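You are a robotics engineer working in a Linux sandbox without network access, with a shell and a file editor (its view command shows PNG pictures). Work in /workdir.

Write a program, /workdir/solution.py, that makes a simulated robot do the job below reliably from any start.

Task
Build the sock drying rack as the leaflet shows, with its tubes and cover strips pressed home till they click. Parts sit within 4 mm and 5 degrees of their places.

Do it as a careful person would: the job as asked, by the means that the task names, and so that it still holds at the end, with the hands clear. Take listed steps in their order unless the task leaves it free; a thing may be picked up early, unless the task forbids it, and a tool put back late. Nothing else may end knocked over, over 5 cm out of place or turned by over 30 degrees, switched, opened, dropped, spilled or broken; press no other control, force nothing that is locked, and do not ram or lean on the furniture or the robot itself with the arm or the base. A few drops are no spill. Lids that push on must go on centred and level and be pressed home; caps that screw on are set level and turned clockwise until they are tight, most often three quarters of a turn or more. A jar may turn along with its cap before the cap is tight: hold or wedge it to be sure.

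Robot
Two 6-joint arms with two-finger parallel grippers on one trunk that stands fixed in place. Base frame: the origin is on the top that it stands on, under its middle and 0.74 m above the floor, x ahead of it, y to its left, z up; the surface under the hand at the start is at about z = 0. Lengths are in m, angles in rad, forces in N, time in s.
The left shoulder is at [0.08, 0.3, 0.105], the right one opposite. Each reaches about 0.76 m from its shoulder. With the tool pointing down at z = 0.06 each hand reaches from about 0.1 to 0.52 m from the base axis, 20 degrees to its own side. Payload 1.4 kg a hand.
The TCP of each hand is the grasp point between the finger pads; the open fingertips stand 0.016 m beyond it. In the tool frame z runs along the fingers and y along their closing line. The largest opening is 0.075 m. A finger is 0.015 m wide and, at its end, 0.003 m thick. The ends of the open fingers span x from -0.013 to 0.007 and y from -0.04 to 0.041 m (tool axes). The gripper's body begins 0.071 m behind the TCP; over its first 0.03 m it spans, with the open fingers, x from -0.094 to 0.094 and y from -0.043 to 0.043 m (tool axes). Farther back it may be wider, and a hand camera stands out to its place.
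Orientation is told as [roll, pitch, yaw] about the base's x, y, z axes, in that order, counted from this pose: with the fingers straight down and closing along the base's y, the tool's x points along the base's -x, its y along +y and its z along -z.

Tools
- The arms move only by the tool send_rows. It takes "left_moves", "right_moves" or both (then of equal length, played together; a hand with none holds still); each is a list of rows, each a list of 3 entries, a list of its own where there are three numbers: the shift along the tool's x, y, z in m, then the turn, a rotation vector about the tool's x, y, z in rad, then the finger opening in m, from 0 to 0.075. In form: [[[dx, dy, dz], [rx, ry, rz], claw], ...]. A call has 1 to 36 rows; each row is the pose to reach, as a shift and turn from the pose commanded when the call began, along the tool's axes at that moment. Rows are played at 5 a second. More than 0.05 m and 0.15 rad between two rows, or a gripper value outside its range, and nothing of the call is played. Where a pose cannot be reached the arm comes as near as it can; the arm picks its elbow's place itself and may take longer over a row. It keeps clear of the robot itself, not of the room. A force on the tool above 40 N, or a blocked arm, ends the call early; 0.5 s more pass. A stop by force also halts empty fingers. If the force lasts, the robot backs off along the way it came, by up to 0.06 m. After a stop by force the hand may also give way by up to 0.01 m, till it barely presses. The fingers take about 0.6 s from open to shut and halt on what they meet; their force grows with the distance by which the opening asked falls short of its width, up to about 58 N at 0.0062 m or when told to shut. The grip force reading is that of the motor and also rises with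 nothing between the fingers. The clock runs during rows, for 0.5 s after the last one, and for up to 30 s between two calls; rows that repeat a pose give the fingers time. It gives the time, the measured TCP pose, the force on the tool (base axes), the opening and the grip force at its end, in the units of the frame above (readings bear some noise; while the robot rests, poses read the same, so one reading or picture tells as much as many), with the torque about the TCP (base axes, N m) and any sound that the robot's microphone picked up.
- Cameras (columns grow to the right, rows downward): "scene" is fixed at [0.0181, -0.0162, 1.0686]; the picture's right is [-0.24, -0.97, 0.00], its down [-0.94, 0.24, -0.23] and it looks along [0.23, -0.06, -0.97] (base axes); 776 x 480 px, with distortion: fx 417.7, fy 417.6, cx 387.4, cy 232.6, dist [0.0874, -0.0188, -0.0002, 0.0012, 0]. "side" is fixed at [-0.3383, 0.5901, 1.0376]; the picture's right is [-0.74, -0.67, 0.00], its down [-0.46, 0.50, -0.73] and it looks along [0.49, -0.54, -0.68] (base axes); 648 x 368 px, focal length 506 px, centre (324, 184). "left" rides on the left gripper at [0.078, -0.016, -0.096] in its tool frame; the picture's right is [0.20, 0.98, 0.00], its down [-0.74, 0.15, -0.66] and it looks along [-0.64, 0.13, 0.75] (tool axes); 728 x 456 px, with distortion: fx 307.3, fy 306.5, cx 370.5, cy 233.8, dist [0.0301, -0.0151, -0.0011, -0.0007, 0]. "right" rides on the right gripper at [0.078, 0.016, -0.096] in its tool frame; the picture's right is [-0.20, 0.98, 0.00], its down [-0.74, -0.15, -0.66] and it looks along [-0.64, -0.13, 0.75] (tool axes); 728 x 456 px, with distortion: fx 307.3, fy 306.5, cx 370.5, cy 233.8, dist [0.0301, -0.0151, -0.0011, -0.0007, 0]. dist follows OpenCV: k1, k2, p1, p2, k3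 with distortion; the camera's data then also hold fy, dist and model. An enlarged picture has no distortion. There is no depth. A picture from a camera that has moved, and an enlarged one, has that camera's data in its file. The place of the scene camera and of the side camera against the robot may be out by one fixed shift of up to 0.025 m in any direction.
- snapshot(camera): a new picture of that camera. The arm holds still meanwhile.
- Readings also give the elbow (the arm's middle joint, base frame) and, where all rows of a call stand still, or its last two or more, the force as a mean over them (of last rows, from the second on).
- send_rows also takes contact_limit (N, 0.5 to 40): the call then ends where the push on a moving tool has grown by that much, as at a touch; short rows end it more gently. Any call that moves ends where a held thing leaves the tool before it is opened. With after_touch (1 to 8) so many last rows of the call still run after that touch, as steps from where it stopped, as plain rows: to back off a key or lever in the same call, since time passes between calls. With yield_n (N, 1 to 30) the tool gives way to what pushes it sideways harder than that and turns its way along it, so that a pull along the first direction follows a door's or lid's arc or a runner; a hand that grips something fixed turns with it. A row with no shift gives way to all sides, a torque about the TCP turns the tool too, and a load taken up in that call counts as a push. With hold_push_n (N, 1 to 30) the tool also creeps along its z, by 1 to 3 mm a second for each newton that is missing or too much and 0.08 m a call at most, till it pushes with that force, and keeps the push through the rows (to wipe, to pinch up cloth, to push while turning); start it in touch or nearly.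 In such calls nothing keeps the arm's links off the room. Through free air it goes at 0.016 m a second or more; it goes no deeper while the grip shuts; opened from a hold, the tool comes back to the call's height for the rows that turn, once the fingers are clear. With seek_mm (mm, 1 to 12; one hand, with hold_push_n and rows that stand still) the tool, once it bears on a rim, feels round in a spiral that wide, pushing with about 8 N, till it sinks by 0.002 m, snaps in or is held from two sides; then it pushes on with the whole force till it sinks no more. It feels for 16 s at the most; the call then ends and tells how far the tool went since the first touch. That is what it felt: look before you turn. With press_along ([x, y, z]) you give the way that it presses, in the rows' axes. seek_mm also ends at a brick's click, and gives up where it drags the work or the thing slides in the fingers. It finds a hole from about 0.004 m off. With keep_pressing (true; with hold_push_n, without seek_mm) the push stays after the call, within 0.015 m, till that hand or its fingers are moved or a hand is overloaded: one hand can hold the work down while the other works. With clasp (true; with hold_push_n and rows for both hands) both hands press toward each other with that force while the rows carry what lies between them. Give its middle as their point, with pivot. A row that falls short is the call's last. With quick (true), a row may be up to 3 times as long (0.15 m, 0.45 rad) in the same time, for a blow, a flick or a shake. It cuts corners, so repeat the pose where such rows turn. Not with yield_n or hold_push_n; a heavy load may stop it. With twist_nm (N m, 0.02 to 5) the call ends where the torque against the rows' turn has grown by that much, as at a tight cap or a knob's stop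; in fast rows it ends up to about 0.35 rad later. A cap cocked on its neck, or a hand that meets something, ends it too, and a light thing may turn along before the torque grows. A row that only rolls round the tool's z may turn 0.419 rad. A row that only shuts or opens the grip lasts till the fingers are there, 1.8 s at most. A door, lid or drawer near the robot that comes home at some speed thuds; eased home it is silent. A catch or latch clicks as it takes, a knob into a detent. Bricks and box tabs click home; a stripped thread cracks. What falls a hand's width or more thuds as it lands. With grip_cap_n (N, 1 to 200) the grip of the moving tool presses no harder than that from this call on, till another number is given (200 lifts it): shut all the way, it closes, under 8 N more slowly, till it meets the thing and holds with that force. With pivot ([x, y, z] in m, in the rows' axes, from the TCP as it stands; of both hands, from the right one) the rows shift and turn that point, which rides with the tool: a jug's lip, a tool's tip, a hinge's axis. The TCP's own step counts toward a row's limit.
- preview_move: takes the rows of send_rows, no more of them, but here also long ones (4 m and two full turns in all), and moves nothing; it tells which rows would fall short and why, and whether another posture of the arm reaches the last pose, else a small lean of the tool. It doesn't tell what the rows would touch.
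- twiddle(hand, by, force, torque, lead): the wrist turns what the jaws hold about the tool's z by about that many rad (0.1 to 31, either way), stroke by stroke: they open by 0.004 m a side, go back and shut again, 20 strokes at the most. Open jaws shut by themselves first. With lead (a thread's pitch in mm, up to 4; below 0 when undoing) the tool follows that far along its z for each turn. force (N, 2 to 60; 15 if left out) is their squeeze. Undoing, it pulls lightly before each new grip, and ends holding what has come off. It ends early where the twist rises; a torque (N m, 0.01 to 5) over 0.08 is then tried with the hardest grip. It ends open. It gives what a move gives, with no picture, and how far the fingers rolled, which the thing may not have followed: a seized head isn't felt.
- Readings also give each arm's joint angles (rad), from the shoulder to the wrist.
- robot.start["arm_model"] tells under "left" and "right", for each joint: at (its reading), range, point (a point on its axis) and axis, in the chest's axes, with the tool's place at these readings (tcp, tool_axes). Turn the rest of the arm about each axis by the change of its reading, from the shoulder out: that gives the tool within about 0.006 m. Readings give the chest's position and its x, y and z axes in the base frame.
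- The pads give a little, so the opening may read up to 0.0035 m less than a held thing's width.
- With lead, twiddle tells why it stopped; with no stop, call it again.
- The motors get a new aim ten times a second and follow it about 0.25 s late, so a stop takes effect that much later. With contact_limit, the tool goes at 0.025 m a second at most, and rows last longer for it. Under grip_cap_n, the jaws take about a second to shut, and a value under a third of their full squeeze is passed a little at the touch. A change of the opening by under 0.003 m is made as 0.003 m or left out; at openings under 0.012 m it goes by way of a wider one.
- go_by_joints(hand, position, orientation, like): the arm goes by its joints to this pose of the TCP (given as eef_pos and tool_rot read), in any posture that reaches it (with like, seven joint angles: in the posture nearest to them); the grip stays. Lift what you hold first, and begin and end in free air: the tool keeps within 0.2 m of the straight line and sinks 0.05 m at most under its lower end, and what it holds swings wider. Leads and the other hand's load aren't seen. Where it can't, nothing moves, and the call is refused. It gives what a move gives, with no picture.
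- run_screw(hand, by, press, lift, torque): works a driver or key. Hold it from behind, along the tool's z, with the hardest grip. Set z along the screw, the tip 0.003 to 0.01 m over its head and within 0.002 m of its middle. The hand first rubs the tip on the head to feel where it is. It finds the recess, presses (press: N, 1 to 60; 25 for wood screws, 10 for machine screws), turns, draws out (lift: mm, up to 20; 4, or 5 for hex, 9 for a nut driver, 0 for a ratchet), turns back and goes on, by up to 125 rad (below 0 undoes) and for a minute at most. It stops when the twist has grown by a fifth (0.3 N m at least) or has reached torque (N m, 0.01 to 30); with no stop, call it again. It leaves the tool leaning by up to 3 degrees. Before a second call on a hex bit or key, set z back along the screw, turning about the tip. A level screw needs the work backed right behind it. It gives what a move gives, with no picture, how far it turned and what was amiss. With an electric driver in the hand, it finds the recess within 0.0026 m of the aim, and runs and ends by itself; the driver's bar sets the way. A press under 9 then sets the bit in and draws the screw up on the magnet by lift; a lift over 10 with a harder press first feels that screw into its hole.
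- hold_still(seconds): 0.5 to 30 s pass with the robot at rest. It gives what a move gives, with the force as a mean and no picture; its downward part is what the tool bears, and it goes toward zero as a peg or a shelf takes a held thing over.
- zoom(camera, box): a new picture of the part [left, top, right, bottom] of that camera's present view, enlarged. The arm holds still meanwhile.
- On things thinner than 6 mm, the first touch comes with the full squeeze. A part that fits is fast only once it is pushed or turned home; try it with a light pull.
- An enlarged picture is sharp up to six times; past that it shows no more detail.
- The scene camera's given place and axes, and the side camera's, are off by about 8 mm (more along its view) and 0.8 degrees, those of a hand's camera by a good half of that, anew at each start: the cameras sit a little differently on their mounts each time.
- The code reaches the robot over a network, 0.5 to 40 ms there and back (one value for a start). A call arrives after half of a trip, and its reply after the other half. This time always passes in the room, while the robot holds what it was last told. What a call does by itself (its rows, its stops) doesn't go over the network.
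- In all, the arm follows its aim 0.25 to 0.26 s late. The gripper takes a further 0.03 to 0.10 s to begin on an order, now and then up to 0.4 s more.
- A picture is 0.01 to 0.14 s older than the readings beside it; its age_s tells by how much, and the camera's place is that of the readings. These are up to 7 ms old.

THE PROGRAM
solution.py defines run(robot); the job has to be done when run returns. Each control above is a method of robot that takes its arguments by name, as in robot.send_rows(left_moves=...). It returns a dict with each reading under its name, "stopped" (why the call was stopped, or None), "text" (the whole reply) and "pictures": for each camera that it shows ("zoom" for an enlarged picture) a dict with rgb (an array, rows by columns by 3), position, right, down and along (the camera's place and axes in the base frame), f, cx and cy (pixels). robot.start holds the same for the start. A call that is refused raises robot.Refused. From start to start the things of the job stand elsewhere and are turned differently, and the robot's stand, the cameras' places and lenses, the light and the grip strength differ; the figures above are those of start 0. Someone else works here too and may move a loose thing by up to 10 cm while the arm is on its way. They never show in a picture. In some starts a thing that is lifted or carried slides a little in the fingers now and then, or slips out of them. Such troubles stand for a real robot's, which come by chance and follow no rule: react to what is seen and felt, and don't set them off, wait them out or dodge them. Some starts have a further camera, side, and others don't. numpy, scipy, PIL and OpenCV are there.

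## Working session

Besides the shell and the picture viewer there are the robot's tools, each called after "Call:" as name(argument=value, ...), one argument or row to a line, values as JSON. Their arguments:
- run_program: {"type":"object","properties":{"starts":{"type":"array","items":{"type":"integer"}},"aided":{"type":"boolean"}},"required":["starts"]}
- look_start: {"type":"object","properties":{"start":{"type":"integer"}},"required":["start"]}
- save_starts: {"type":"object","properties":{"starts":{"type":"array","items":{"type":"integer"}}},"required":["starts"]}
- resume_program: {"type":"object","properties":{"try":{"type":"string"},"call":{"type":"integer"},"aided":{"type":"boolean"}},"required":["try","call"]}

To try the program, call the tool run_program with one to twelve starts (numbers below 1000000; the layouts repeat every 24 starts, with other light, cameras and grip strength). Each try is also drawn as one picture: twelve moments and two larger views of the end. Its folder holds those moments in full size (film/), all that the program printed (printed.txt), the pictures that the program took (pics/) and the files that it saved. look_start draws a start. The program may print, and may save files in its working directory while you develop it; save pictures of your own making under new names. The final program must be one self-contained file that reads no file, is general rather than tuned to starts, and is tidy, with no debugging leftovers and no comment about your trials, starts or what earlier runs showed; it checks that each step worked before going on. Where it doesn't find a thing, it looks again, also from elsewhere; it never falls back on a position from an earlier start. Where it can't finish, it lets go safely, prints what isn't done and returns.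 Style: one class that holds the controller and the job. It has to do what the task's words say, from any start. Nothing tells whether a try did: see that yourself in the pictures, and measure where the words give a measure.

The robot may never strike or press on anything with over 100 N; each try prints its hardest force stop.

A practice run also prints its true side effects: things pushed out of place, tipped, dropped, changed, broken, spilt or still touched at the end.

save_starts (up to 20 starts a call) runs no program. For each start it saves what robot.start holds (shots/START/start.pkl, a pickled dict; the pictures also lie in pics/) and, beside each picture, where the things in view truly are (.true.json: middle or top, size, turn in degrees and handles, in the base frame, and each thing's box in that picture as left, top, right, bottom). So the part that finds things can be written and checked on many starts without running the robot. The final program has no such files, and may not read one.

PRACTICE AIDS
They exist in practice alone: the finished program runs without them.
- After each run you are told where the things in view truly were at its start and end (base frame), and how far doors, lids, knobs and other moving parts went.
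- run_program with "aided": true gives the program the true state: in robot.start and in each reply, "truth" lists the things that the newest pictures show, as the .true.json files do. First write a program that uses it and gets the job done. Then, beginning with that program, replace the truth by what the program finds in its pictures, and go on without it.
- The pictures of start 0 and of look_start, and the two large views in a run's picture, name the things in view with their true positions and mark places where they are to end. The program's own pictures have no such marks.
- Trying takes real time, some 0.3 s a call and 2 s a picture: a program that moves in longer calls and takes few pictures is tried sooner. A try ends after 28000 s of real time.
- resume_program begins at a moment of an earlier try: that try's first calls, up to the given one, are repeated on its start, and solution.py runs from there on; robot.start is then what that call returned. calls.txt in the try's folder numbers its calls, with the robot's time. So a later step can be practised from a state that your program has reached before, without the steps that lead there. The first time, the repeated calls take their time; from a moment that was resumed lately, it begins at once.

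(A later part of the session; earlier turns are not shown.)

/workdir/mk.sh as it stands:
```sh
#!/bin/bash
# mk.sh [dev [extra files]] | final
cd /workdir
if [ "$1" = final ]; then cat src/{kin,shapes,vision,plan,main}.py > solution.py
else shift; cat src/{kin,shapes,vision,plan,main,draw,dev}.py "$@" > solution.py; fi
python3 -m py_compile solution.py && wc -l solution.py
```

Call:
run_program(
  starts=[9000,9002,9004,9006,9008,9010,9012,9014,9016,9018,9020,9022],
)

```text
start 9000: the program ran to its end; ended at 1439 s after 836 calls; force stops 0; side effects: none; picture: runs/059_start9000/film.png
truly, at the start (base frame, m): rack base middle [0.306, -0.188, 0.017], turned -178.0 degrees; notched rail middle [0.338, -0.447, 0.024], turned -7.0 degrees; notched rail middle [0.4, -0.47, 0.024], turned 0.0 degrees; drying rod middle [0.132, 0.109, 0.023], turned -103.0 degrees; drying rod middle [0.165, 0.101, 0.023], turned -103.0 degrees; drying rod middle [0.198, 0.094, 0.023], turned -103.0 degrees; drying rod middle [0.231, 0.086, 0.023], turned -103.0 degrees; drying rod middle [0.264, 0.079, 0.023], turned -103.0 degrees; drying rod middle [0.298, 0.071, 0.023], turned -103.0 degrees; upright tube middle [0.476, -0.413, 0.085], turned -95.0 degrees; upright tube middle [0.471, -0.473, 0.085], turned -95.0 degrees; upright tube middle [0.466, -0.533, 0.085], turned -95.0 degrees; upright tube middle [0.461, -0.593, 0.085], turned -95.0 degrees; cover strip middle [0.118, -0.434, 0.005], turned -92.0 degrees; cover strip middle [0.271, -0.458, 0.005], turned 5.0 degrees; small hanger middle [0.447, 0.525, 0.005], turned -90.0 degrees
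truly, at the end (base frame, m): rack base middle [0.306, -0.188, 0.017], turned -177.0 degrees; notched rail middle [0.417, -0.183, 0.174], turned 2.0 degrees; notched rail middle [0.193, -0.192, 0.174], turned -177.0 degrees; drying rod middle [0.309, -0.239, 0.183], turned -178.0 degrees; drying rod middle [0.305, -0.137, 0.183], turned 3.0 degrees; drying rod middle [0.307, -0.205, 0.183], turned -178.0 degrees; drying rod middle [0.306, -0.171, 0.183], turned -178.0 degrees; drying rod middle [0.303, -0.102, 0.183], turned 2.0 degrees; drying rod middle [0.308, -0.273, 0.183], turned -178.0 degrees; upright tube middle [0.197, -0.269, 0.086], turned -60.0 degrees; upright tube middle [0.19, -0.117, 0.086], turned 8.0 degrees; upright tube middle [0.421, -0.259, 0.086], turned -144.0 degrees; upright tube middle [0.414, -0.107, 0.086], turned -16.0 degrees; cover strip middle [0.125, -0.438, 0.005], turned -91.0 degrees; cover strip middle [0.193, -0.192, 0.194], turned -178.0 degrees
stopped in row 5 (right hand): the held thing left the tool; the commanded pose is now the measured one
stopped in row 6 (right hand): the held thing left the tool; the commanded pose is now the measured one
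no hand can get at the strip
no hand can get at the strip
no hand can get at the strip
no hand can get at the strip
no hand can get at the strip
no hand can get at the strip
no hand can get at the strip
no hand can get at the strip
no hand can get at the strip
Not done: strip

start 9002: the program ran to its end; ended at 1323 s after 685 calls; force stops 0; side effects: none; picture: runs/059_start9002/film.png
truly, at the start (base frame, m): rack base middle [0.266, 0.066, 0.017], turned -2.0 degrees; notched rail middle [0.35, -0.37, 0.024], turned -177.0 degrees; notched rail middle [0.408, -0.254, 0.024], turned 1.0 degrees; drying rod middle [0.284, 0.321, 0.023], turned -57.0 degrees; drying rod middle [0.313, 0.34, 0.023], turned -57.0 degrees; drying rod middle [0.341, 0.358, 0.023], turned -57.0 degrees; drying rod middle [0.37, 0.377, 0.023], turned -57.0 degrees; drying rod middle [0.398, 0.396, 0.023], turned -57.0 degrees; drying rod middle [0.426, 0.414, 0.023], turned -57.0 degrees; upright tube middle [0.479, -0.212, 0.085], turned -85.0 degrees; upright tube middle [0.484, -0.272, 0.085], turned -85.0 degrees; upright tube middle [0.489, -0.332, 0.085], turned -85.0 degrees; upright tube middle [0.495, -0.392, 0.085], turned -85.0 degrees; cover strip middle [0.08, -0.153, 0.005], turned 49.0 degrees; cover strip middle [0.244, -0.257, 0.005], turned -26.0 degrees; tube holder middle [0.487, -0.302, 0.016], turned -85.0 degrees
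truly, at the end (base frame, m): rack base middle [0.266, 0.066, 0.017], turned -2.0 degrees; notched rail middle [0.378, 0.062, 0.174], turned -2.0 degrees; notched rail middle [0.154, 0.07, 0.174], turned -2.0 degrees; drying rod middle [0.262, -0.019, 0.183], turned -2.0 degrees; drying rod middle [0.264, 0.049, 0.183], turned -2.0 degrees; drying rod middle [0.269, 0.151, 0.183], turned -2.0 degrees; drying rod middle [0.266, 0.082, 0.183], turned -2.0 degrees; drying rod middle [0.265, 0.117, 0.183], turned -2.0 degrees; drying rod middle [0.264, 0.015, 0.183], turned 178.0 degrees; upright tube middle [0.151, -0.007, 0.086], turned 47.0 degrees; upright tube middle [0.375, -0.014, 0.086], turned -97.0 degrees; upright tube middle [0.156, 0.145, 0.086], turned 102.0 degrees; upright tube middle [0.38, 0.138, 0.086], turned -49.0 degrees; cover strip middle [0.154, 0.07, 0.194], turned -2.0 degrees; cover strip middle [0.378, 0.062, 0.194], turned -2.0 degrees

start 9004: the program ran to its end; ended at 1406 s after 711 calls; force stops 0; side effects: none; picture: runs/059_start9004/film.png
truly, at the start (base frame, m): rack base middle [0.364, 0.123, 0.017], turned 105.0 degrees; notched rail middle [0.344, -0.215, 0.024], turned 1.0 degrees; notched rail middle [0.398, -0.179, 0.024], turned -3.0 degrees; drying rod middle [0.154, 0.486, 0.023], turned -102.0 degrees; drying rod middle [0.187, 0.48, 0.023], turned -102.0 degrees; drying rod middle [0.221, 0.473, 0.023], turned -102.0 degrees; drying rod middle [0.254, 0.466, 0.023], turned -102.0 degrees; drying rod middle [0.287, 0.459, 0.023], turned -102.0 degrees; drying rod middle [0.321, 0.452, 0.023], turned -102.0 degrees; upright tube middle [0.479, -0.121, 0.085], turned -85.0 degrees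; upright tube middle [0.484, -0.181, 0.085], turned -85.0 degrees; upright tube middle [0.489, -0.241, 0.085], turned -85.0 degrees; upright tube middle [0.494, -0.301, 0.085], turned -85.0 degrees; cover strip middle [0.078, -0.041, 0.005], turned -179.0 degrees; cover strip middle [0.239, -0.246, 0.005], turned 168.0 degrees; rod rest middle [0.238, 0.469, 0.013], turned -102.0 degrees
truly, at the end (base frame, m): rack base middle [0.364, 0.122, 0.017], turned 105.0 degrees; notched rail middle [0.335, 0.231, 0.174], turned 105.0 degrees; notched rail middle [0.391, 0.014, 0.174], turned -76.0 degrees; drying rod middle [0.347, 0.119, 0.183], turned 105.0 degrees; drying rod middle [0.281, 0.101, 0.183], turned 104.0 degrees; drying rod middle [0.379, 0.127, 0.183], turned 104.0 degrees; drying rod middle [0.446, 0.144, 0.183], turned 105.0 degrees; drying rod middle [0.413, 0.136, 0.183], turned 105.0 degrees; drying rod middle [0.313, 0.112, 0.183], turned 105.0 degrees; upright tube middle [0.409, 0.25, 0.086], turned 21.0 degrees; upright tube middle [0.262, 0.212, 0.086], turned -4.0 degrees; upright tube middle [0.465, 0.033, 0.086], turned -3.0 degrees; upright tube middle [0.318, -0.005, 0.086], turned -102.0 degrees; cover strip middle [0.335, 0.231, 0.194], turned -75.0 degrees; cover strip middle [0.391, 0.014, 0.194], turned 104.0 degrees

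start 9006: the program ran to its end; ended at 1444 s after 731 calls; force stops 0; side effects: none; picture: runs/059_start9006/film.png
truly, at the start (base frame, m): rack base middle [0.343, -0.128, 0.017], turned -84.0 degrees; notched rail middle [0.307, -0.474, 0.024], turned 154.0 degrees; notched rail middle [0.401, -0.427, 0.024], turned 2.0 degrees; drying rod middle [0.272, 0.22, 0.023], turned -87.0 degrees; drying rod middle [0.306, 0.222, 0.023], turned -87.0 degrees; drying rod middle [0.34, 0.223, 0.023], turned -87.0 degrees; drying rod middle [0.374, 0.225, 0.023], turned -87.0 degrees; drying rod middle [0.408, 0.227, 0.023], turned -87.0 degrees; drying rod middle [0.442, 0.229, 0.023], turned -87.0 degrees; upright tube middle [0.484, -0.369, 0.085], turned -94.0 degrees; upright tube middle [0.479, -0.429, 0.085], turned -94.0 degrees; upright tube middle [0.474, -0.489, 0.085], turned -94.0 degrees; upright tube middle [0.47, -0.548, 0.085], turned -94.0 degrees; cover strip middle [0.21, -0.42, 0.005], turned 0.0 degrees; cover strip middle [0.141, -0.274, 0.005], turned 176.0 degrees; rod rest middle [0.358, 0.224, 0.013], turned -87.0 degrees
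truly, at the end (base frame, m): rack base middle [0.343, -0.128, 0.017], turned -84.0 degrees; notched rail middle [0.331, -0.017, 0.174], turned 96.0 degrees; notched rail middle [0.355, -0.24, 0.174], turned 96.0 degrees; drying rod middle [0.394, -0.122, 0.183], turned -84.0 degrees; drying rod middle [0.427, -0.118, 0.183], turned -84.0 degrees; drying rod middle [0.292, -0.134, 0.183], turned -84.0 degrees; drying rod middle [0.326, -0.13, 0.183], turned -84.0 degrees; drying rod middle [0.36, -0.125, 0.183], turned -84.0 degrees; drying rod middle [0.259, -0.139, 0.183], turned 96.0 degrees; upright tube middle [0.28, -0.248, 0.086], turned -1.0 degrees; upright tube middle [0.406, -0.009, 0.086], turned -110.0 degrees; upright tube middle [0.431, -0.231, 0.086], turned -29.0 degrees; upright tube middle [0.255, -0.026, 0.086], turned -102.0 degrees; cover strip middle [0.355, -0.24, 0.194], turned 96.0 degrees; cover strip middle [0.331, -0.017, 0.194], turned -84.0 degrees

start 9008: the program ran to its end; ended at 1553 s after 816 calls; force stops 0; side effects: none; picture: runs/059_start9008/film.png
truly, at the start (base frame, m): rack base middle [0.32, 0.128, 0.017], turned -88.0 degrees; notched rail middle [0.337, -0.199, 0.024], turned -1.0 degrees; notched rail middle [0.383, -0.212, 0.024], turned 1.0 degrees; drying rod middle [0.186, 0.495, 0.023], turned -112.0 degrees; drying rod middle [0.217, 0.482, 0.023], turned -112.0 degrees; drying rod middle [0.249, 0.469, 0.023], turned -112.0 degrees; drying rod middle [0.28, 0.457, 0.023], turned -112.0 degrees; drying rod middle [0.312, 0.444, 0.023], turned -112.0 degrees; drying rod middle [0.343, 0.431, 0.023], turned -112.0 degrees; upright tube middle [0.493, -0.108, 0.085], turned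 -89.0 degrees; upright tube middle [0.494, -0.168, 0.085], turned -89.0 degrees; upright tube middle [0.494, -0.229, 0.085], turned -99.0 degrees; upright tube middle [0.495, -0.288, 0.085], turned -89.0 degrees; cover strip middle [0.086, -0.034, 0.005], turned -172.0 degrees; cover strip middle [0.282, -0.154, 0.005], turned 1.0 degrees; tube holder middle [0.494, -0.198, 0.016], turned -89.0 degrees
truly, at the end (base frame, m): rack base middle [0.32, 0.128, 0.017], turned -88.0 degrees; notched rail middle [0.316, 0.24, 0.174], turned 92.0 degrees; notched rail middle [0.324, 0.017, 0.174], turned -88.0 degrees; drying rod middle [0.406, 0.129, 0.183], turned 92.0 degrees; drying rod middle [0.27, 0.127, 0.183], turned 92.0 degrees; drying rod middle [0.337, 0.128, 0.183], turned 92.0 degrees; drying rod middle [0.371, 0.128, 0.183], turned -88.0 degrees; drying rod middle [0.235, 0.125, 0.183], turned 92.0 degrees; drying rod middle [0.304, 0.128, 0.183], turned 92.0 degrees; upright tube middle [0.393, 0.243, 0.086], turned -20.0 degrees; upright tube middle [0.241, 0.238, 0.086], turned 31.0 degrees; upright tube middle [0.247, 0.014, 0.086], turned -98.0 degrees; upright tube middle [0.399, 0.019, 0.086], turned 4.0 degrees; cover strip middle [0.316, 0.24, 0.194], turned -88.0 degrees; cover strip middle [0.324, 0.017, 0.194], turned -88.0 degrees
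the strip does not go in

start 9010: the program ran to its end; ended at 1380 s after 713 calls; force stops 0; side effects: none; picture: runs/059_start9010/film.png
truly, at the start (base frame, m): rack base middle [0.243, -0.343, 0.017], turned -91.0 degrees; notched rail middle [0.055, -0.646, 0.024], turned -8.0 degrees; notched rail middle [0.276, -0.751, 0.024], turned -177.0 degrees; drying rod middle [0.221, 0.005, 0.023], turned -95.0 degrees; drying rod middle [0.254, 0.002, 0.023], turned -95.0 degrees; drying rod middle [0.288, -0.001, 0.023], turned -95.0 degrees; drying rod middle [0.322, -0.004, 0.023], turned -95.0 degrees; drying rod middle [0.356, -0.007, 0.023], turned -95.0 degrees; drying rod middle [0.39, -0.01, 0.023], turned -95.0 degrees; upright tube middle [0.408, -0.585, 0.085], turned -67.0 degrees; upright tube middle [0.431, -0.64, 0.085], turned -67.0 degrees; upright tube middle [0.455, -0.695, 0.085], turned -67.0 degrees; upright tube middle [0.478, -0.751, 0.085], turned -67.0 degrees; cover strip middle [0.123, -0.619, 0.005], turned -7.0 degrees; cover strip middle [0.223, -0.615, 0.005], turned 5.0 degrees; small hanger middle [0.397, 0.375, 0.005], turned -90.0 degrees
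truly, at the end (base frame, m): rack base middle [0.244, -0.343, 0.017], turned -91.0 degrees; notched rail middle [0.241, -0.456, 0.174], turned 89.0 degrees; notched rail middle [0.245, -0.232, 0.174], turned -91.0 degrees; drying rod middle [0.26, -0.346, 0.183], turned -91.0 degrees; drying rod middle [0.226, -0.345, 0.183], turned 89.0 degrees; drying rod middle [0.192, -0.344, 0.183], turned 89.0 degrees; drying rod middle [0.158, -0.342, 0.183], turned 89.0 degrees; drying rod middle [0.328, -0.346, 0.183], turned 89.0 degrees; drying rod middle [0.294, -0.345, 0.183], turned 89.0 degrees; upright tube middle [0.17, -0.23, 0.086], turned -23.0 degrees; upright tube middle [0.166, -0.454, 0.086], turned 172.0 degrees; upright tube middle [0.322, -0.233, 0.086], turned -103.0 degrees; upright tube middle [0.318, -0.457, 0.086], turned -19.0 degrees; cover strip middle [0.241, -0.456, 0.194], turned 89.0 degrees; cover strip middle [0.245, -0.232, 0.194], turned 89.0 degrees

start 9012: the program ran to its end; ended at 1373 s after 685 calls; force stops 0; side effects: none; picture: runs/059_start9012/film.png
truly, at the start (base frame, m): rack base middle [0.316, -0.335, 0.017], turned -88.0 degrees; notched rail middle [0.256, -0.635, 0.024], turned 180.0 degrees; notched rail middle [0.33, -0.661, 0.024], turned -9.0 degrees; drying rod middle [0.209, -0.033, 0.023], turned -74.0 degrees; drying rod middle [0.241, -0.024, 0.023], turned -74.0 degrees; drying rod middle [0.274, -0.014, 0.023], turned -74.0 degrees; drying rod middle [0.307, -0.005, 0.023], turned -74.0 degrees; drying rod middle [0.339, 0.005, 0.023], turned -74.0 degrees; drying rod middle [0.372, 0.014, 0.023], turned -74.0 degrees; upright tube middle [0.433, -0.559, 0.085], turned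 -95.0 degrees; upright tube middle [0.428, -0.619, 0.085], turned -95.0 degrees; upright tube middle [0.423, -0.679, 0.085], turned -95.0 degrees; upright tube middle [0.417, -0.738, 0.085], turned -95.0 degrees; cover strip middle [0.179, -0.608, 0.005], turned 161.0 degrees; cover strip middle [0.031, -0.512, 0.005], turned -14.0 degrees; small hanger middle [0.397, 0.375, 0.005], turned -90.0 degrees
truly, at the end (base frame, m): rack base middle [0.315, -0.334, 0.017], turned -88.0 degrees; notched rail middle [0.311, -0.223, 0.174], turned -88.0 degrees; notched rail middle [0.318, -0.447, 0.174], turned 92.0 degrees; drying rod middle [0.264, -0.338, 0.183], turned 92.0 degrees; drying rod middle [0.366, -0.333, 0.183], turned 92.0 degrees; drying rod middle [0.332, -0.334, 0.183], turned 92.0 degrees; drying rod middle [0.23, -0.339, 0.183], turned 92.0 degrees; drying rod middle [0.4, -0.332, 0.183], turned 92.0 degrees; drying rod middle [0.298, -0.334, 0.183], turned 92.0 degrees; upright tube middle [0.387, -0.22, 0.086], turned 66.0 degrees; upright tube middle [0.236, -0.225, 0.086], turned -80.0 degrees; upright tube middle [0.243, -0.449, 0.086], turned -75.0 degrees; upright tube middle [0.395, -0.444, 0.086], turned -158.0 degrees; cover strip middle [0.311, -0.223, 0.194], turned -88.0 degrees; cover strip middle [0.318, -0.447, 0.194], turned 92.0 degrees

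start 9014: the program ran to its end; ended at 1444 s after 714 calls; force stops 0; side effects: none; picture: runs/059_start9014/film.png
truly, at the start (base frame, m): rack base middle [0.291, -0.327, 0.017], turned 178.0 degrees; notched rail middle [0.07, -0.579, 0.024], turned 172.0 degrees; notched rail middle [0.344, -0.742, 0.024], turned 170.0 degrees; drying rod middle [0.235, -0.001, 0.023], turned -107.0 degrees; drying rod middle [0.268, -0.011, 0.023], turned -107.0 degrees; drying rod middle [0.3, -0.021, 0.023], turned -107.0 degrees; drying rod middle [0.333, -0.031, 0.023], turned -107.0 degrees; drying rod middle [0.365, -0.041, 0.023], turned -107.0 degrees; drying rod middle [0.398, -0.051, 0.023], turned -107.0 degrees; upright tube middle [0.481, -0.543, 0.085], turned -102.0 degrees; upright tube middle [0.468, -0.602, 0.085], turned -102.0 degrees; upright tube middle [0.455, -0.66, 0.085], turned -102.0 degrees; upright tube middle [0.442, -0.719, 0.085], turned -102.0 degrees; cover strip middle [0.187, -0.67, 0.005], turned -13.0 degrees; cover strip middle [0.26, -0.622, 0.005], turned 4.0 degrees; small hanger middle [0.447, 0.325, 0.005], turned -90.0 degrees
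truly, at the end (base frame, m): rack base middle [0.291, -0.327, 0.017], turned 178.0 degrees; notched rail middle [0.179, -0.323, 0.174], turned 178.0 degrees; notched rail middle [0.402, -0.331, 0.174], turned 178.0 degrees; drying rod middle [0.295, -0.241, 0.183], turned -2.0 degrees; drying rod middle [0.291, -0.343, 0.183], turned 178.0 degrees; drying rod middle [0.293, -0.309, 0.183], turned 178.0 degrees; drying rod middle [0.293, -0.276, 0.183], turned 178.0 degrees; drying rod middle [0.287, -0.412, 0.183], turned 178.0 degrees; drying rod middle [0.29, -0.377, 0.183], turned 178.0 degrees; upright tube middle [0.182, -0.246, 0.086], turned -95.0 degrees; upright tube middle [0.176, -0.398, 0.086], turned 158.0 degrees; upright tube middle [0.4, -0.407, 0.086], turned -145.0 degrees; upright tube middle [0.406, -0.255, 0.086], turned 9.0 degrees; cover strip middle [0.179, -0.323, 0.194], turned -2.0 degrees; cover strip middle [0.402, -0.331, 0.194], turned 178.0 degrees

start 9016: the program ran to its end; ended at 1447 s after 730 calls; force stops 0; side effects: none; picture: runs/059_start9016/film.png
truly, at the start (base frame, m): rack base middle [0.245, 0.1, 0.017], turned -89.0 degrees; notched rail middle [0.329, -0.181, 0.024], turned 1.0 degrees; notched rail middle [0.388, -0.165, 0.024], turned 1.0 degrees; drying rod middle [0.29, 0.454, 0.023], turned -105.0 degrees; drying rod middle [0.323, 0.445, 0.023], turned -105.0 degrees; drying rod middle [0.356, 0.436, 0.023], turned -105.0 degrees; drying rod middle [0.389, 0.427, 0.023], turned -105.0 degrees; drying rod middle [0.421, 0.418, 0.023], turned -105.0 degrees; drying rod middle [0.454, 0.409, 0.023], turned -105.0 degrees; upright tube middle [0.476, -0.062, 0.085], turned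 -95.0 degrees; upright tube middle [0.471, -0.122, 0.085], turned -95.0 degrees; upright tube middle [0.466, -0.181, 0.085], turned -95.0 degrees; upright tube middle [0.457, -0.237, 0.085], turned -97.0 degrees; cover strip middle [0.073, -0.149, 0.005], turned -140.0 degrees; cover strip middle [0.234, -0.189, 0.005], turned -2.0 degrees; rod rest middle [0.373, 0.431, 0.013], turned -105.0 degrees
truly, at the end (base frame, m): rack base middle [0.244, 0.1, 0.017], turned -89.0 degrees; notched rail middle [0.245, -0.012, 0.174], turned -89.0 degrees; notched rail middle [0.242, 0.212, 0.174], turned 91.0 degrees; drying rod middle [0.26, 0.098, 0.183], turned 91.0 degrees; drying rod middle [0.295, 0.099, 0.183], turned 91.0 degrees; drying rod middle [0.226, 0.098, 0.183], turned 91.0 degrees; drying rod middle [0.193, 0.098, 0.183], turned 91.0 degrees; drying rod middle [0.158, 0.098, 0.183], turned 91.0 degrees; drying rod middle [0.328, 0.1, 0.183], turned 91.0 degrees; upright tube middle [0.318, 0.213, 0.086], turned 3.0 degrees; upright tube middle [0.322, -0.011, 0.086], turned 19.0 degrees; upright tube middle [0.166, 0.211, 0.086], turned -78.0 degrees; upright tube middle [0.17, -0.013, 0.086], turned 26.0 degrees; cover strip middle [0.245, -0.012, 0.194], turned 91.0 degrees; cover strip middle [0.242, 0.212, 0.194], turned 91.0 degrees

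start 9018: the program ran to its end; ended at 1348 s after 690 calls; force stops 0; side effects: none; picture: runs/059_start9018/film.png
truly, at the start (base frame, m): rack base middle [0.262, -0.272, 0.017], turned -100.0 degrees; notched rail middle [0.467, -0.301, 0.024], turned -19.0 degrees; notched rail middle [0.332, -0.576, 0.024], turned -24.0 degrees; drying rod middle [0.143, 0.093, 0.023], turned -101.0 degrees; drying rod middle [0.176, 0.087, 0.023], turned -101.0 degrees; drying rod middle [0.21, 0.081, 0.023], turned -101.0 degrees; drying rod middle [0.243, 0.074, 0.023], turned -101.0 degrees; drying rod middle [0.277, 0.068, 0.023], turned -101.0 degrees; drying rod middle [0.31, 0.062, 0.023], turned -101.0 degrees; upright tube middle [0.48, -0.48, 0.085], turned -90.0 degrees; upright tube middle [0.48, -0.54, 0.085], turned -90.0 degrees; upright tube middle [0.48, -0.6, 0.085], turned -90.0 degrees; upright tube middle [0.48, -0.66, 0.085], turned -90.0 degrees; cover strip middle [0.112, -0.688, 0.005], turned 165.0 degrees; cover strip middle [0.334, -0.758, 0.005], turned 86.0 degrees; small hanger middle [0.447, 0.425, 0.005], turned -90.0 degrees
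truly, at the end (base frame, m): rack base middle [0.262, -0.272, 0.017], turned -100.0 degrees; notched rail middle [0.242, -0.382, 0.174], turned -100.0 degrees; notched rail middle [0.282, -0.162, 0.174], turned 79.0 degrees; drying rod middle [0.179, -0.257, 0.183], turned -100.0 degrees; drying rod middle [0.245, -0.269, 0.183], turned -100.0 degrees; drying rod middle [0.345, -0.288, 0.183], turned -101.0 degrees; drying rod middle [0.279, -0.273, 0.183], turned -100.0 degrees; drying rod middle [0.312, -0.281, 0.183], turned 80.0 degrees; drying rod middle [0.212, -0.263, 0.183], turned -100.0 degrees; upright tube middle [0.167, -0.368, 0.086], turned -124.0 degrees; upright tube middle [0.207, -0.148, 0.086], turned -106.0 degrees; upright tube middle [0.316, -0.396, 0.086], turned -52.0 degrees; upright tube middle [0.357, -0.176, 0.086], turned -67.0 degrees; cover strip middle [0.242, -0.382, 0.194], turned -100.0 degrees; cover strip middle [0.282, -0.162, 0.194], turned 79.0 degrees

start 9020: the program ran to its end; ended at 1463 s after 761 calls; force stops 0; side effects: none; picture: runs/059_start9020/film.png
truly, at the start (base frame, m): rack base middle [0.202, 0.007, 0.017], turned 98.0 degrees; notched rail middle [0.323, -0.392, 0.024], turned -176.0 degrees; notched rail middle [0.399, -0.282, 0.024], turned -1.0 degrees; drying rod middle [0.279, 0.324, 0.023], turned -63.0 degrees; drying rod middle [0.309, 0.34, 0.023], turned -63.0 degrees; drying rod middle [0.339, 0.355, 0.023], turned -63.0 degrees; drying rod middle [0.37, 0.371, 0.023], turned -63.0 degrees; drying rod middle [0.4, 0.386, 0.023], turned -63.0 degrees; drying rod middle [0.43, 0.401, 0.023], turned -63.0 degrees; upright tube middle [0.475, -0.223, 0.085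], turned -88.0 degrees; upright tube middle [0.477, -0.283, 0.085], turned -88.0 degrees; upright tube middle [0.479, -0.343, 0.085], turned -85.0 degrees; upright tube middle [0.482, -0.402, 0.085], turned -88.0 degrees; cover strip middle [0.154, -0.315, 0.005], turned 173.0 degrees; cover strip middle [0.258, -0.283, 0.005], turned -7.0 degrees; tube holder middle [0.479, -0.312, 0.016], turned -88.0 degrees
truly, at the end (base frame, m): rack base middle [0.202, 0.008, 0.017], turned 97.0 degrees; notched rail middle [0.188, 0.118, 0.174], turned -83.0 degrees; notched rail middle [0.217, -0.104, 0.174], turned -83.0 degrees; drying rod middle [0.286, 0.019, 0.183], turned -83.0 degrees; drying rod middle [0.218, 0.01, 0.183], turned -83.0 degrees; drying rod middle [0.118, -0.002, 0.183], turned -82.0 degrees; drying rod middle [0.151, 0.002, 0.183], turned -83.0 degrees; drying rod middle [0.252, 0.015, 0.183], turned -83.0 degrees; drying rod middle [0.186, 0.002, 0.183], turned -83.0 degrees; upright tube middle [0.263, 0.129, 0.086], turned -74.0 degrees; upright tube middle [0.292, -0.093, 0.086], turned -106.0 degrees; upright tube middle [0.112, 0.109, 0.086], turned 8.0 degrees; upright tube middle [0.141, -0.113, 0.086], turned -110.0 degrees; cover strip middle [0.217, -0.104, 0.194], turned 98.0 degrees; cover strip middle [0.188, 0.118, 0.194], turned -83.0 degrees
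stopped in row 13 (right hand): the held thing left the tool; the commanded pose is now the measured one

start 9022: the program ran to its end; ended at 1430 s after 709 calls; force stops 0; side effects: none; picture: runs/059_start9022/film.png
truly, at the start (base frame, m): rack base middle [0.314, 0.128, 0.017], turned -89.0 degrees; notched rail middle [0.297, -0.147, 0.024], turned -13.0 degrees; notched rail middle [0.391, -0.14, 0.024], turned 3.0 degrees; drying rod middle [0.23, 0.482, 0.023], turned -102.0 degrees; drying rod middle [0.263, 0.475, 0.023], turned -102.0 degrees; drying rod middle [0.297, 0.468, 0.023], turned -102.0 degrees; drying rod middle [0.33, 0.461, 0.023], turned -102.0 degrees; drying rod middle [0.363, 0.455, 0.023], turned -102.0 degrees; drying rod middle [0.397, 0.448, 0.023], turned -102.0 degrees; upright tube middle [0.49, -0.013, 0.085], turned -94.0 degrees; upright tube middle [0.486, -0.073, 0.085], turned -94.0 degrees; upright tube middle [0.481, -0.133, 0.085], turned -94.0 degrees; upright tube middle [0.477, -0.193, 0.085], turned -94.0 degrees; cover strip middle [0.046, -0.104, 0.005], turned 71.0 degrees; cover strip middle [0.326, -0.359, 0.005], turned -103.0 degrees; rod rest middle [0.314, 0.465, 0.013], turned -102.0 degrees
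truly, at the end (base frame, m): rack base middle [0.314, 0.128, 0.017], turned -89.0 degrees; notched rail middle [0.31, 0.24, 0.174], turned 91.0 degrees; notched rail middle [0.316, 0.016, 0.174], turned -89.0 degrees; drying rod middle [0.331, 0.128, 0.183], turned 91.0 degrees; drying rod middle [0.263, 0.126, 0.183], turned 91.0 degrees; drying rod middle [0.296, 0.13, 0.183], turned -88.0 degrees; drying rod middle [0.399, 0.13, 0.183], turned 91.0 degrees; drying rod middle [0.364, 0.129, 0.183], turned -89.0 degrees; drying rod middle [0.228, 0.126, 0.183], turned 91.0 degrees; upright tube middle [0.235, 0.238, 0.086], turned -15.0 degrees; upright tube middle [0.387, 0.242, 0.086], turned -136.0 degrees; upright tube middle [0.24, 0.014, 0.086], turned -70.0 degrees; upright tube middle [0.392, 0.018, 0.086], turned -115.0 degrees; cover strip middle [0.31, 0.24, 0.194], turned -88.0 degrees; cover strip middle [0.316, 0.016, 0.194], turned -88.0 degrees
the strip is no longer where it was
```

View /workdir/runs/059_start9000/film.png

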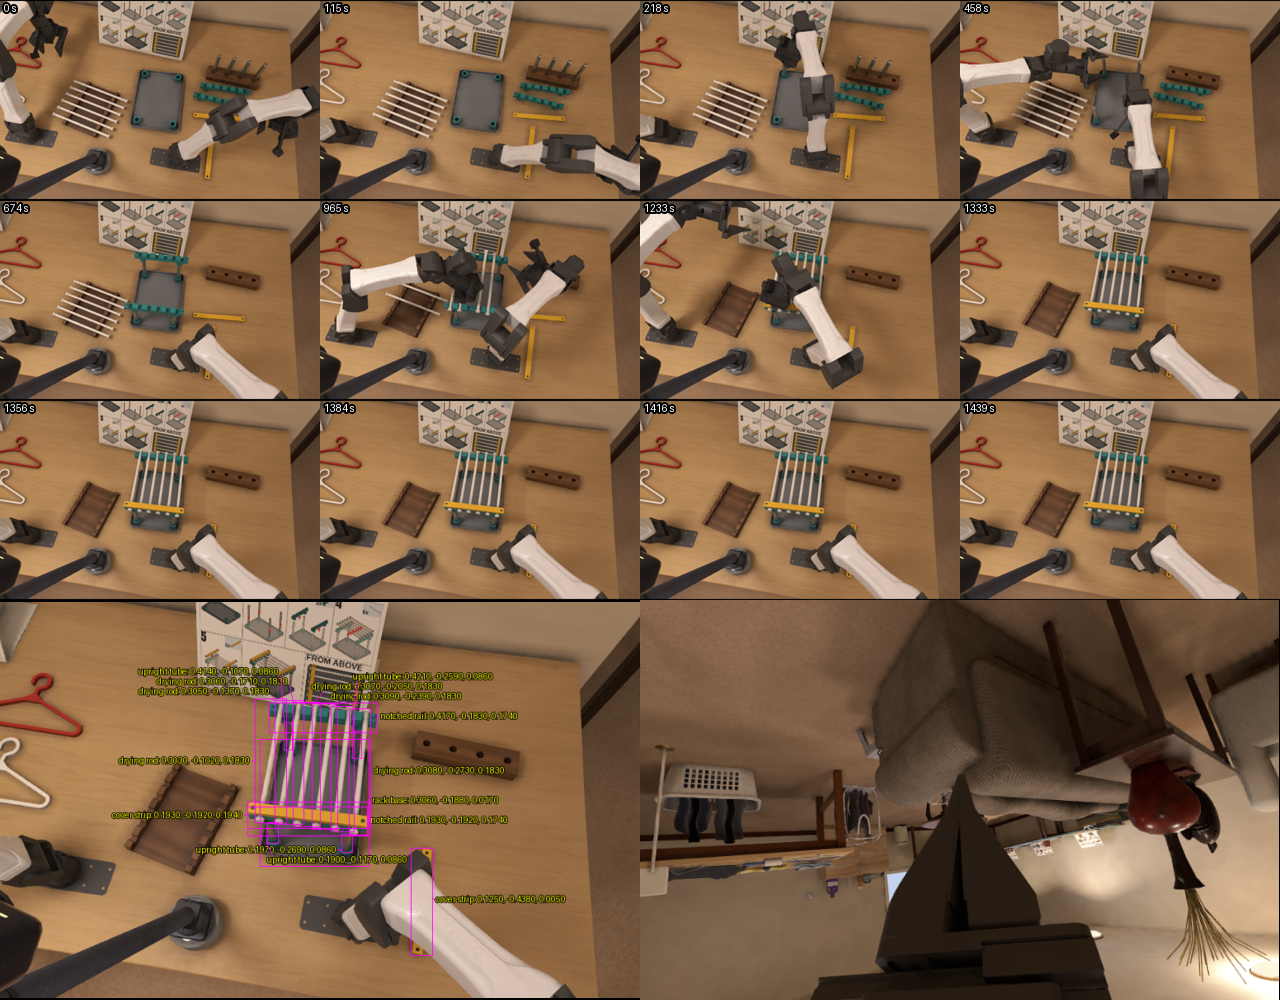

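```bash
cd /workdir; ls runs/059_start9000 runs/059_start9000/pics | tail -70 | tr '\n' ' '; tail -130 runs/059_start9000/calls.txt | awk '{printf "%s:%s:%s ", $1,$2,$4}'; echo; cat resume.sh; cat ends.py
```

```text
852_zoom.json 852_zoom.png 853_zoom.json 853_zoom.png 854_zoom.json 854_zoom.png 855_zoom.json 855_zoom.png 856_zoom.json 856_zoom.png 857_zoom.json 857_zoom.png 858_zoom.json 858_zoom.png 859_zoom.json 859_zoom.png 860_zoom.json 860_zoom.png 861_scene.json 861_scene.png 862_zoom.json 862_zoom.png 863_scene.json 863_scene.png 864_zoom.json 864_zoom.png 865_zoom.json 865_zoom.png 866_zoom.json 866_zoom.png 867_zoom.json 867_zoom.png 868_zoom.json 868_zoom.png 869_zoom.json 869_zoom.png 870_zoom.json 870_zoom.png 871_zoom.json 871_zoom.png 872_zoom.json 872_zoom.png 873_zoom.json 873_zoom.png 874_scene.json 874_scene.png 875_zoom.json 875_zoom.png 876_scene.json 876_scene.png 877_zoom.json 877_zoom.png 878_zoom.json 878_zoom.png 879_zoom.json 879_zoom.png 880_zoom.json 880_zoom.png 881_zoom.json 881_zoom.png 882_zoom.json 882_zoom.png 883_zoom.json 883_zoom.png 884_zoom.json 884_zoom.png 885_zoom.json 885_zoom.png 886_zoom.json 886_zoom.png 707:1303.1:send_rows 708:1305.2:send_rows 709:1309.3:send_rows 710:1309.3:snapshot 711:1309.3:zoom 712:1311.2:send_rows 713:1312.4:send_rows 714:1314.0:send_rows 715:1314.7:go_by_joints 716:1316.2:hold_still 717:1316.9:go_by_joints 718:1321.3:send_rows 719:1323.6:send_rows 720:1323.6:snapshot 721:1323.7:zoom 722:1323.9:snapshot 723:1324.0:zoom 724:1324.1:zoom 725:1325.0:zoom 726:1325.2:zoom 727:1325.4:zoom 728:1325.6:zoom 729:1325.8:zoom 730:1326.0:zoom 731:1326.9:zoom 732:1327.1:zoom 733:1333.0:snapshot 734:1333.1:zoom 735:1333.3:snapshot 736:1333.3:zoom 737:1333.4:zoom 738:1334.2:zoom 739:1334.4:zoom 740:1334.6:zoom 741:1334.8:zoom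 742:1335.0:zoom 743:1335.2:zoom 744:1336.0:zoom 745:1336.2:zoom 746:1344.0:snapshot 747:1344.0:zoom 748:1344.2:snapshot 749:1344.2:zoom 750:1344.4:zoom 751:1345.1:zoom 752:1345.3:zoom 753:1345.5:zoom 754:1345.7:zoom 755:1345.9:zoom 756:1346.1:zoom 757:1346.8:zoom 758:1347.0:zoom 759:1355.6:snapshot 760:1355.7:zoom 761:1355.9:snapshot 762:1355.9:zoom 763:1356.0:zoom 764:1356.8:zoom 765:1357.0:zoom 766:1357.2:zoom 767:1357.3:zoom 768:1357.5:zoom 769:1357.8:zoom 770:1358.5:zoom 771:1358.8:zoom 772:1368.8:snapshot 773:1368.8:zoom 774:1369.0:snapshot 775:1369.0:zoom 776:1369.2:zoom 777:1369.9:zoom 778:1370.1:zoom 779:1370.3:zoom 780:1370.5:zoom 781:1370.7:zoom 782:1370.9:zoom 783:1371.7:zoom 784:1371.9:zoom 785:1383.5:snapshot 786:1383.5:zoom 787:1383.7:snapshot 788:1383.8:zoom 789:1383.9:zoom 790:1384.6:zoom 791:1384.8:zoom 792:1385.0:zoom 793:1385.2:zoom 794:1385.4:zoom 795:1385.6:zoom 796:1386.4:zoom 797:1386.6:zoom 798:1399.1:snapshot 799:1399.2:zoom 800:1399.4:snapshot 801:1399.4:zoom 802:1399.5:zoom 803:1400.3:zoom 804:1400.5:zoom 805:1400.7:zoom 806:1400.8:zoom 807:1401.0:zoom 808:1401.2:zoom 809:1402.0:zoom 810:1402.2:zoom 811:1416.2:snapshot 812:1416.3:zoom 813:1416.5:snapshot 814:1416.5:zoom 815:1416.6:zoom 816:1417.3:zoom 817:1417.5:zoom 818:1417.7:zoom 819:1417.9:zoom 820:1418.1:zoom 821:1418.3:zoom 822:1419.1:zoom 823:1419.3:zoom 824:1436.1:snapshot 825:1436.2:zoom 826:1436.3:snapshot 827:1436.3:zoom 828:1436.5:zoom 829:1437.2:zoom 830:1437.3:zoom 831:1437.5:zoom 832:1437.8:zoom 833:1437.9:zoom 834:1438.1:zoom 835:1438.9:zoom 836:1439.1:zoom 
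#!/bin/bash
# resume.sh RUN START CALL [extra] : builds a dev solution that goes on from the saved state
cd /workdir; python3 -c "
import zlib,base64
print('import zlib,base64\nRESUME=zlib.decompress(base64.b64decode(%r))'%base64.b64encode(zlib.compress(open('runs/%03d_start$2/st/$3.pkl'%$1,'rb').read())));print('DEV.calls=$3;SERIALS=itertools.count(1000)')" > exp/state.py; ./mk.sh dev exp/state.py $4
# ends.py FILE : lines "start base(x y) 2 rails 6 rods 4 tubes 2 strips" in mm -> worst offset of each kind from its place
import sys,numpy as np
N=(np.arange(6)-2.5)*34
for l in open(sys.argv[1]):
    v=list(map(float,l.split()));s=int(v[0]);yaw=v[1];p=np.reshape(v[2:],(-1,2));b,ra,ro,tu,st=p[0],p[1:3],p[3:9],p[9:13],p[13:]
    def err(P,G,a):
        R=np.array([[np.cos(a),np.sin(a)],[-np.sin(a),np.cos(a)]]);d=np.linalg.norm(((P-b)@R.T)[:,None]-np.array(G),axis=2)
        assert len(set(d.argmin(1)))==len(G);return d.min(1)
    S=[(x,y) for x in(-112,112) for y in(-76,76)];A=np.radians(yaw+np.linspace(-.6,.6,61));a=A[np.argmin([(err(tu,S,x)**2).sum() for x in A])]
    print(s,'tube %.1f rail %.1f rod %.1f strip %.1f'%(err(tu,S,a).max(),err(ra,[(-112,0),(112,0)],a).max(),err(ro,[(0,y) for y in N],a).max(),err(st,[(-112,0),(112,0)],a).max()))
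```

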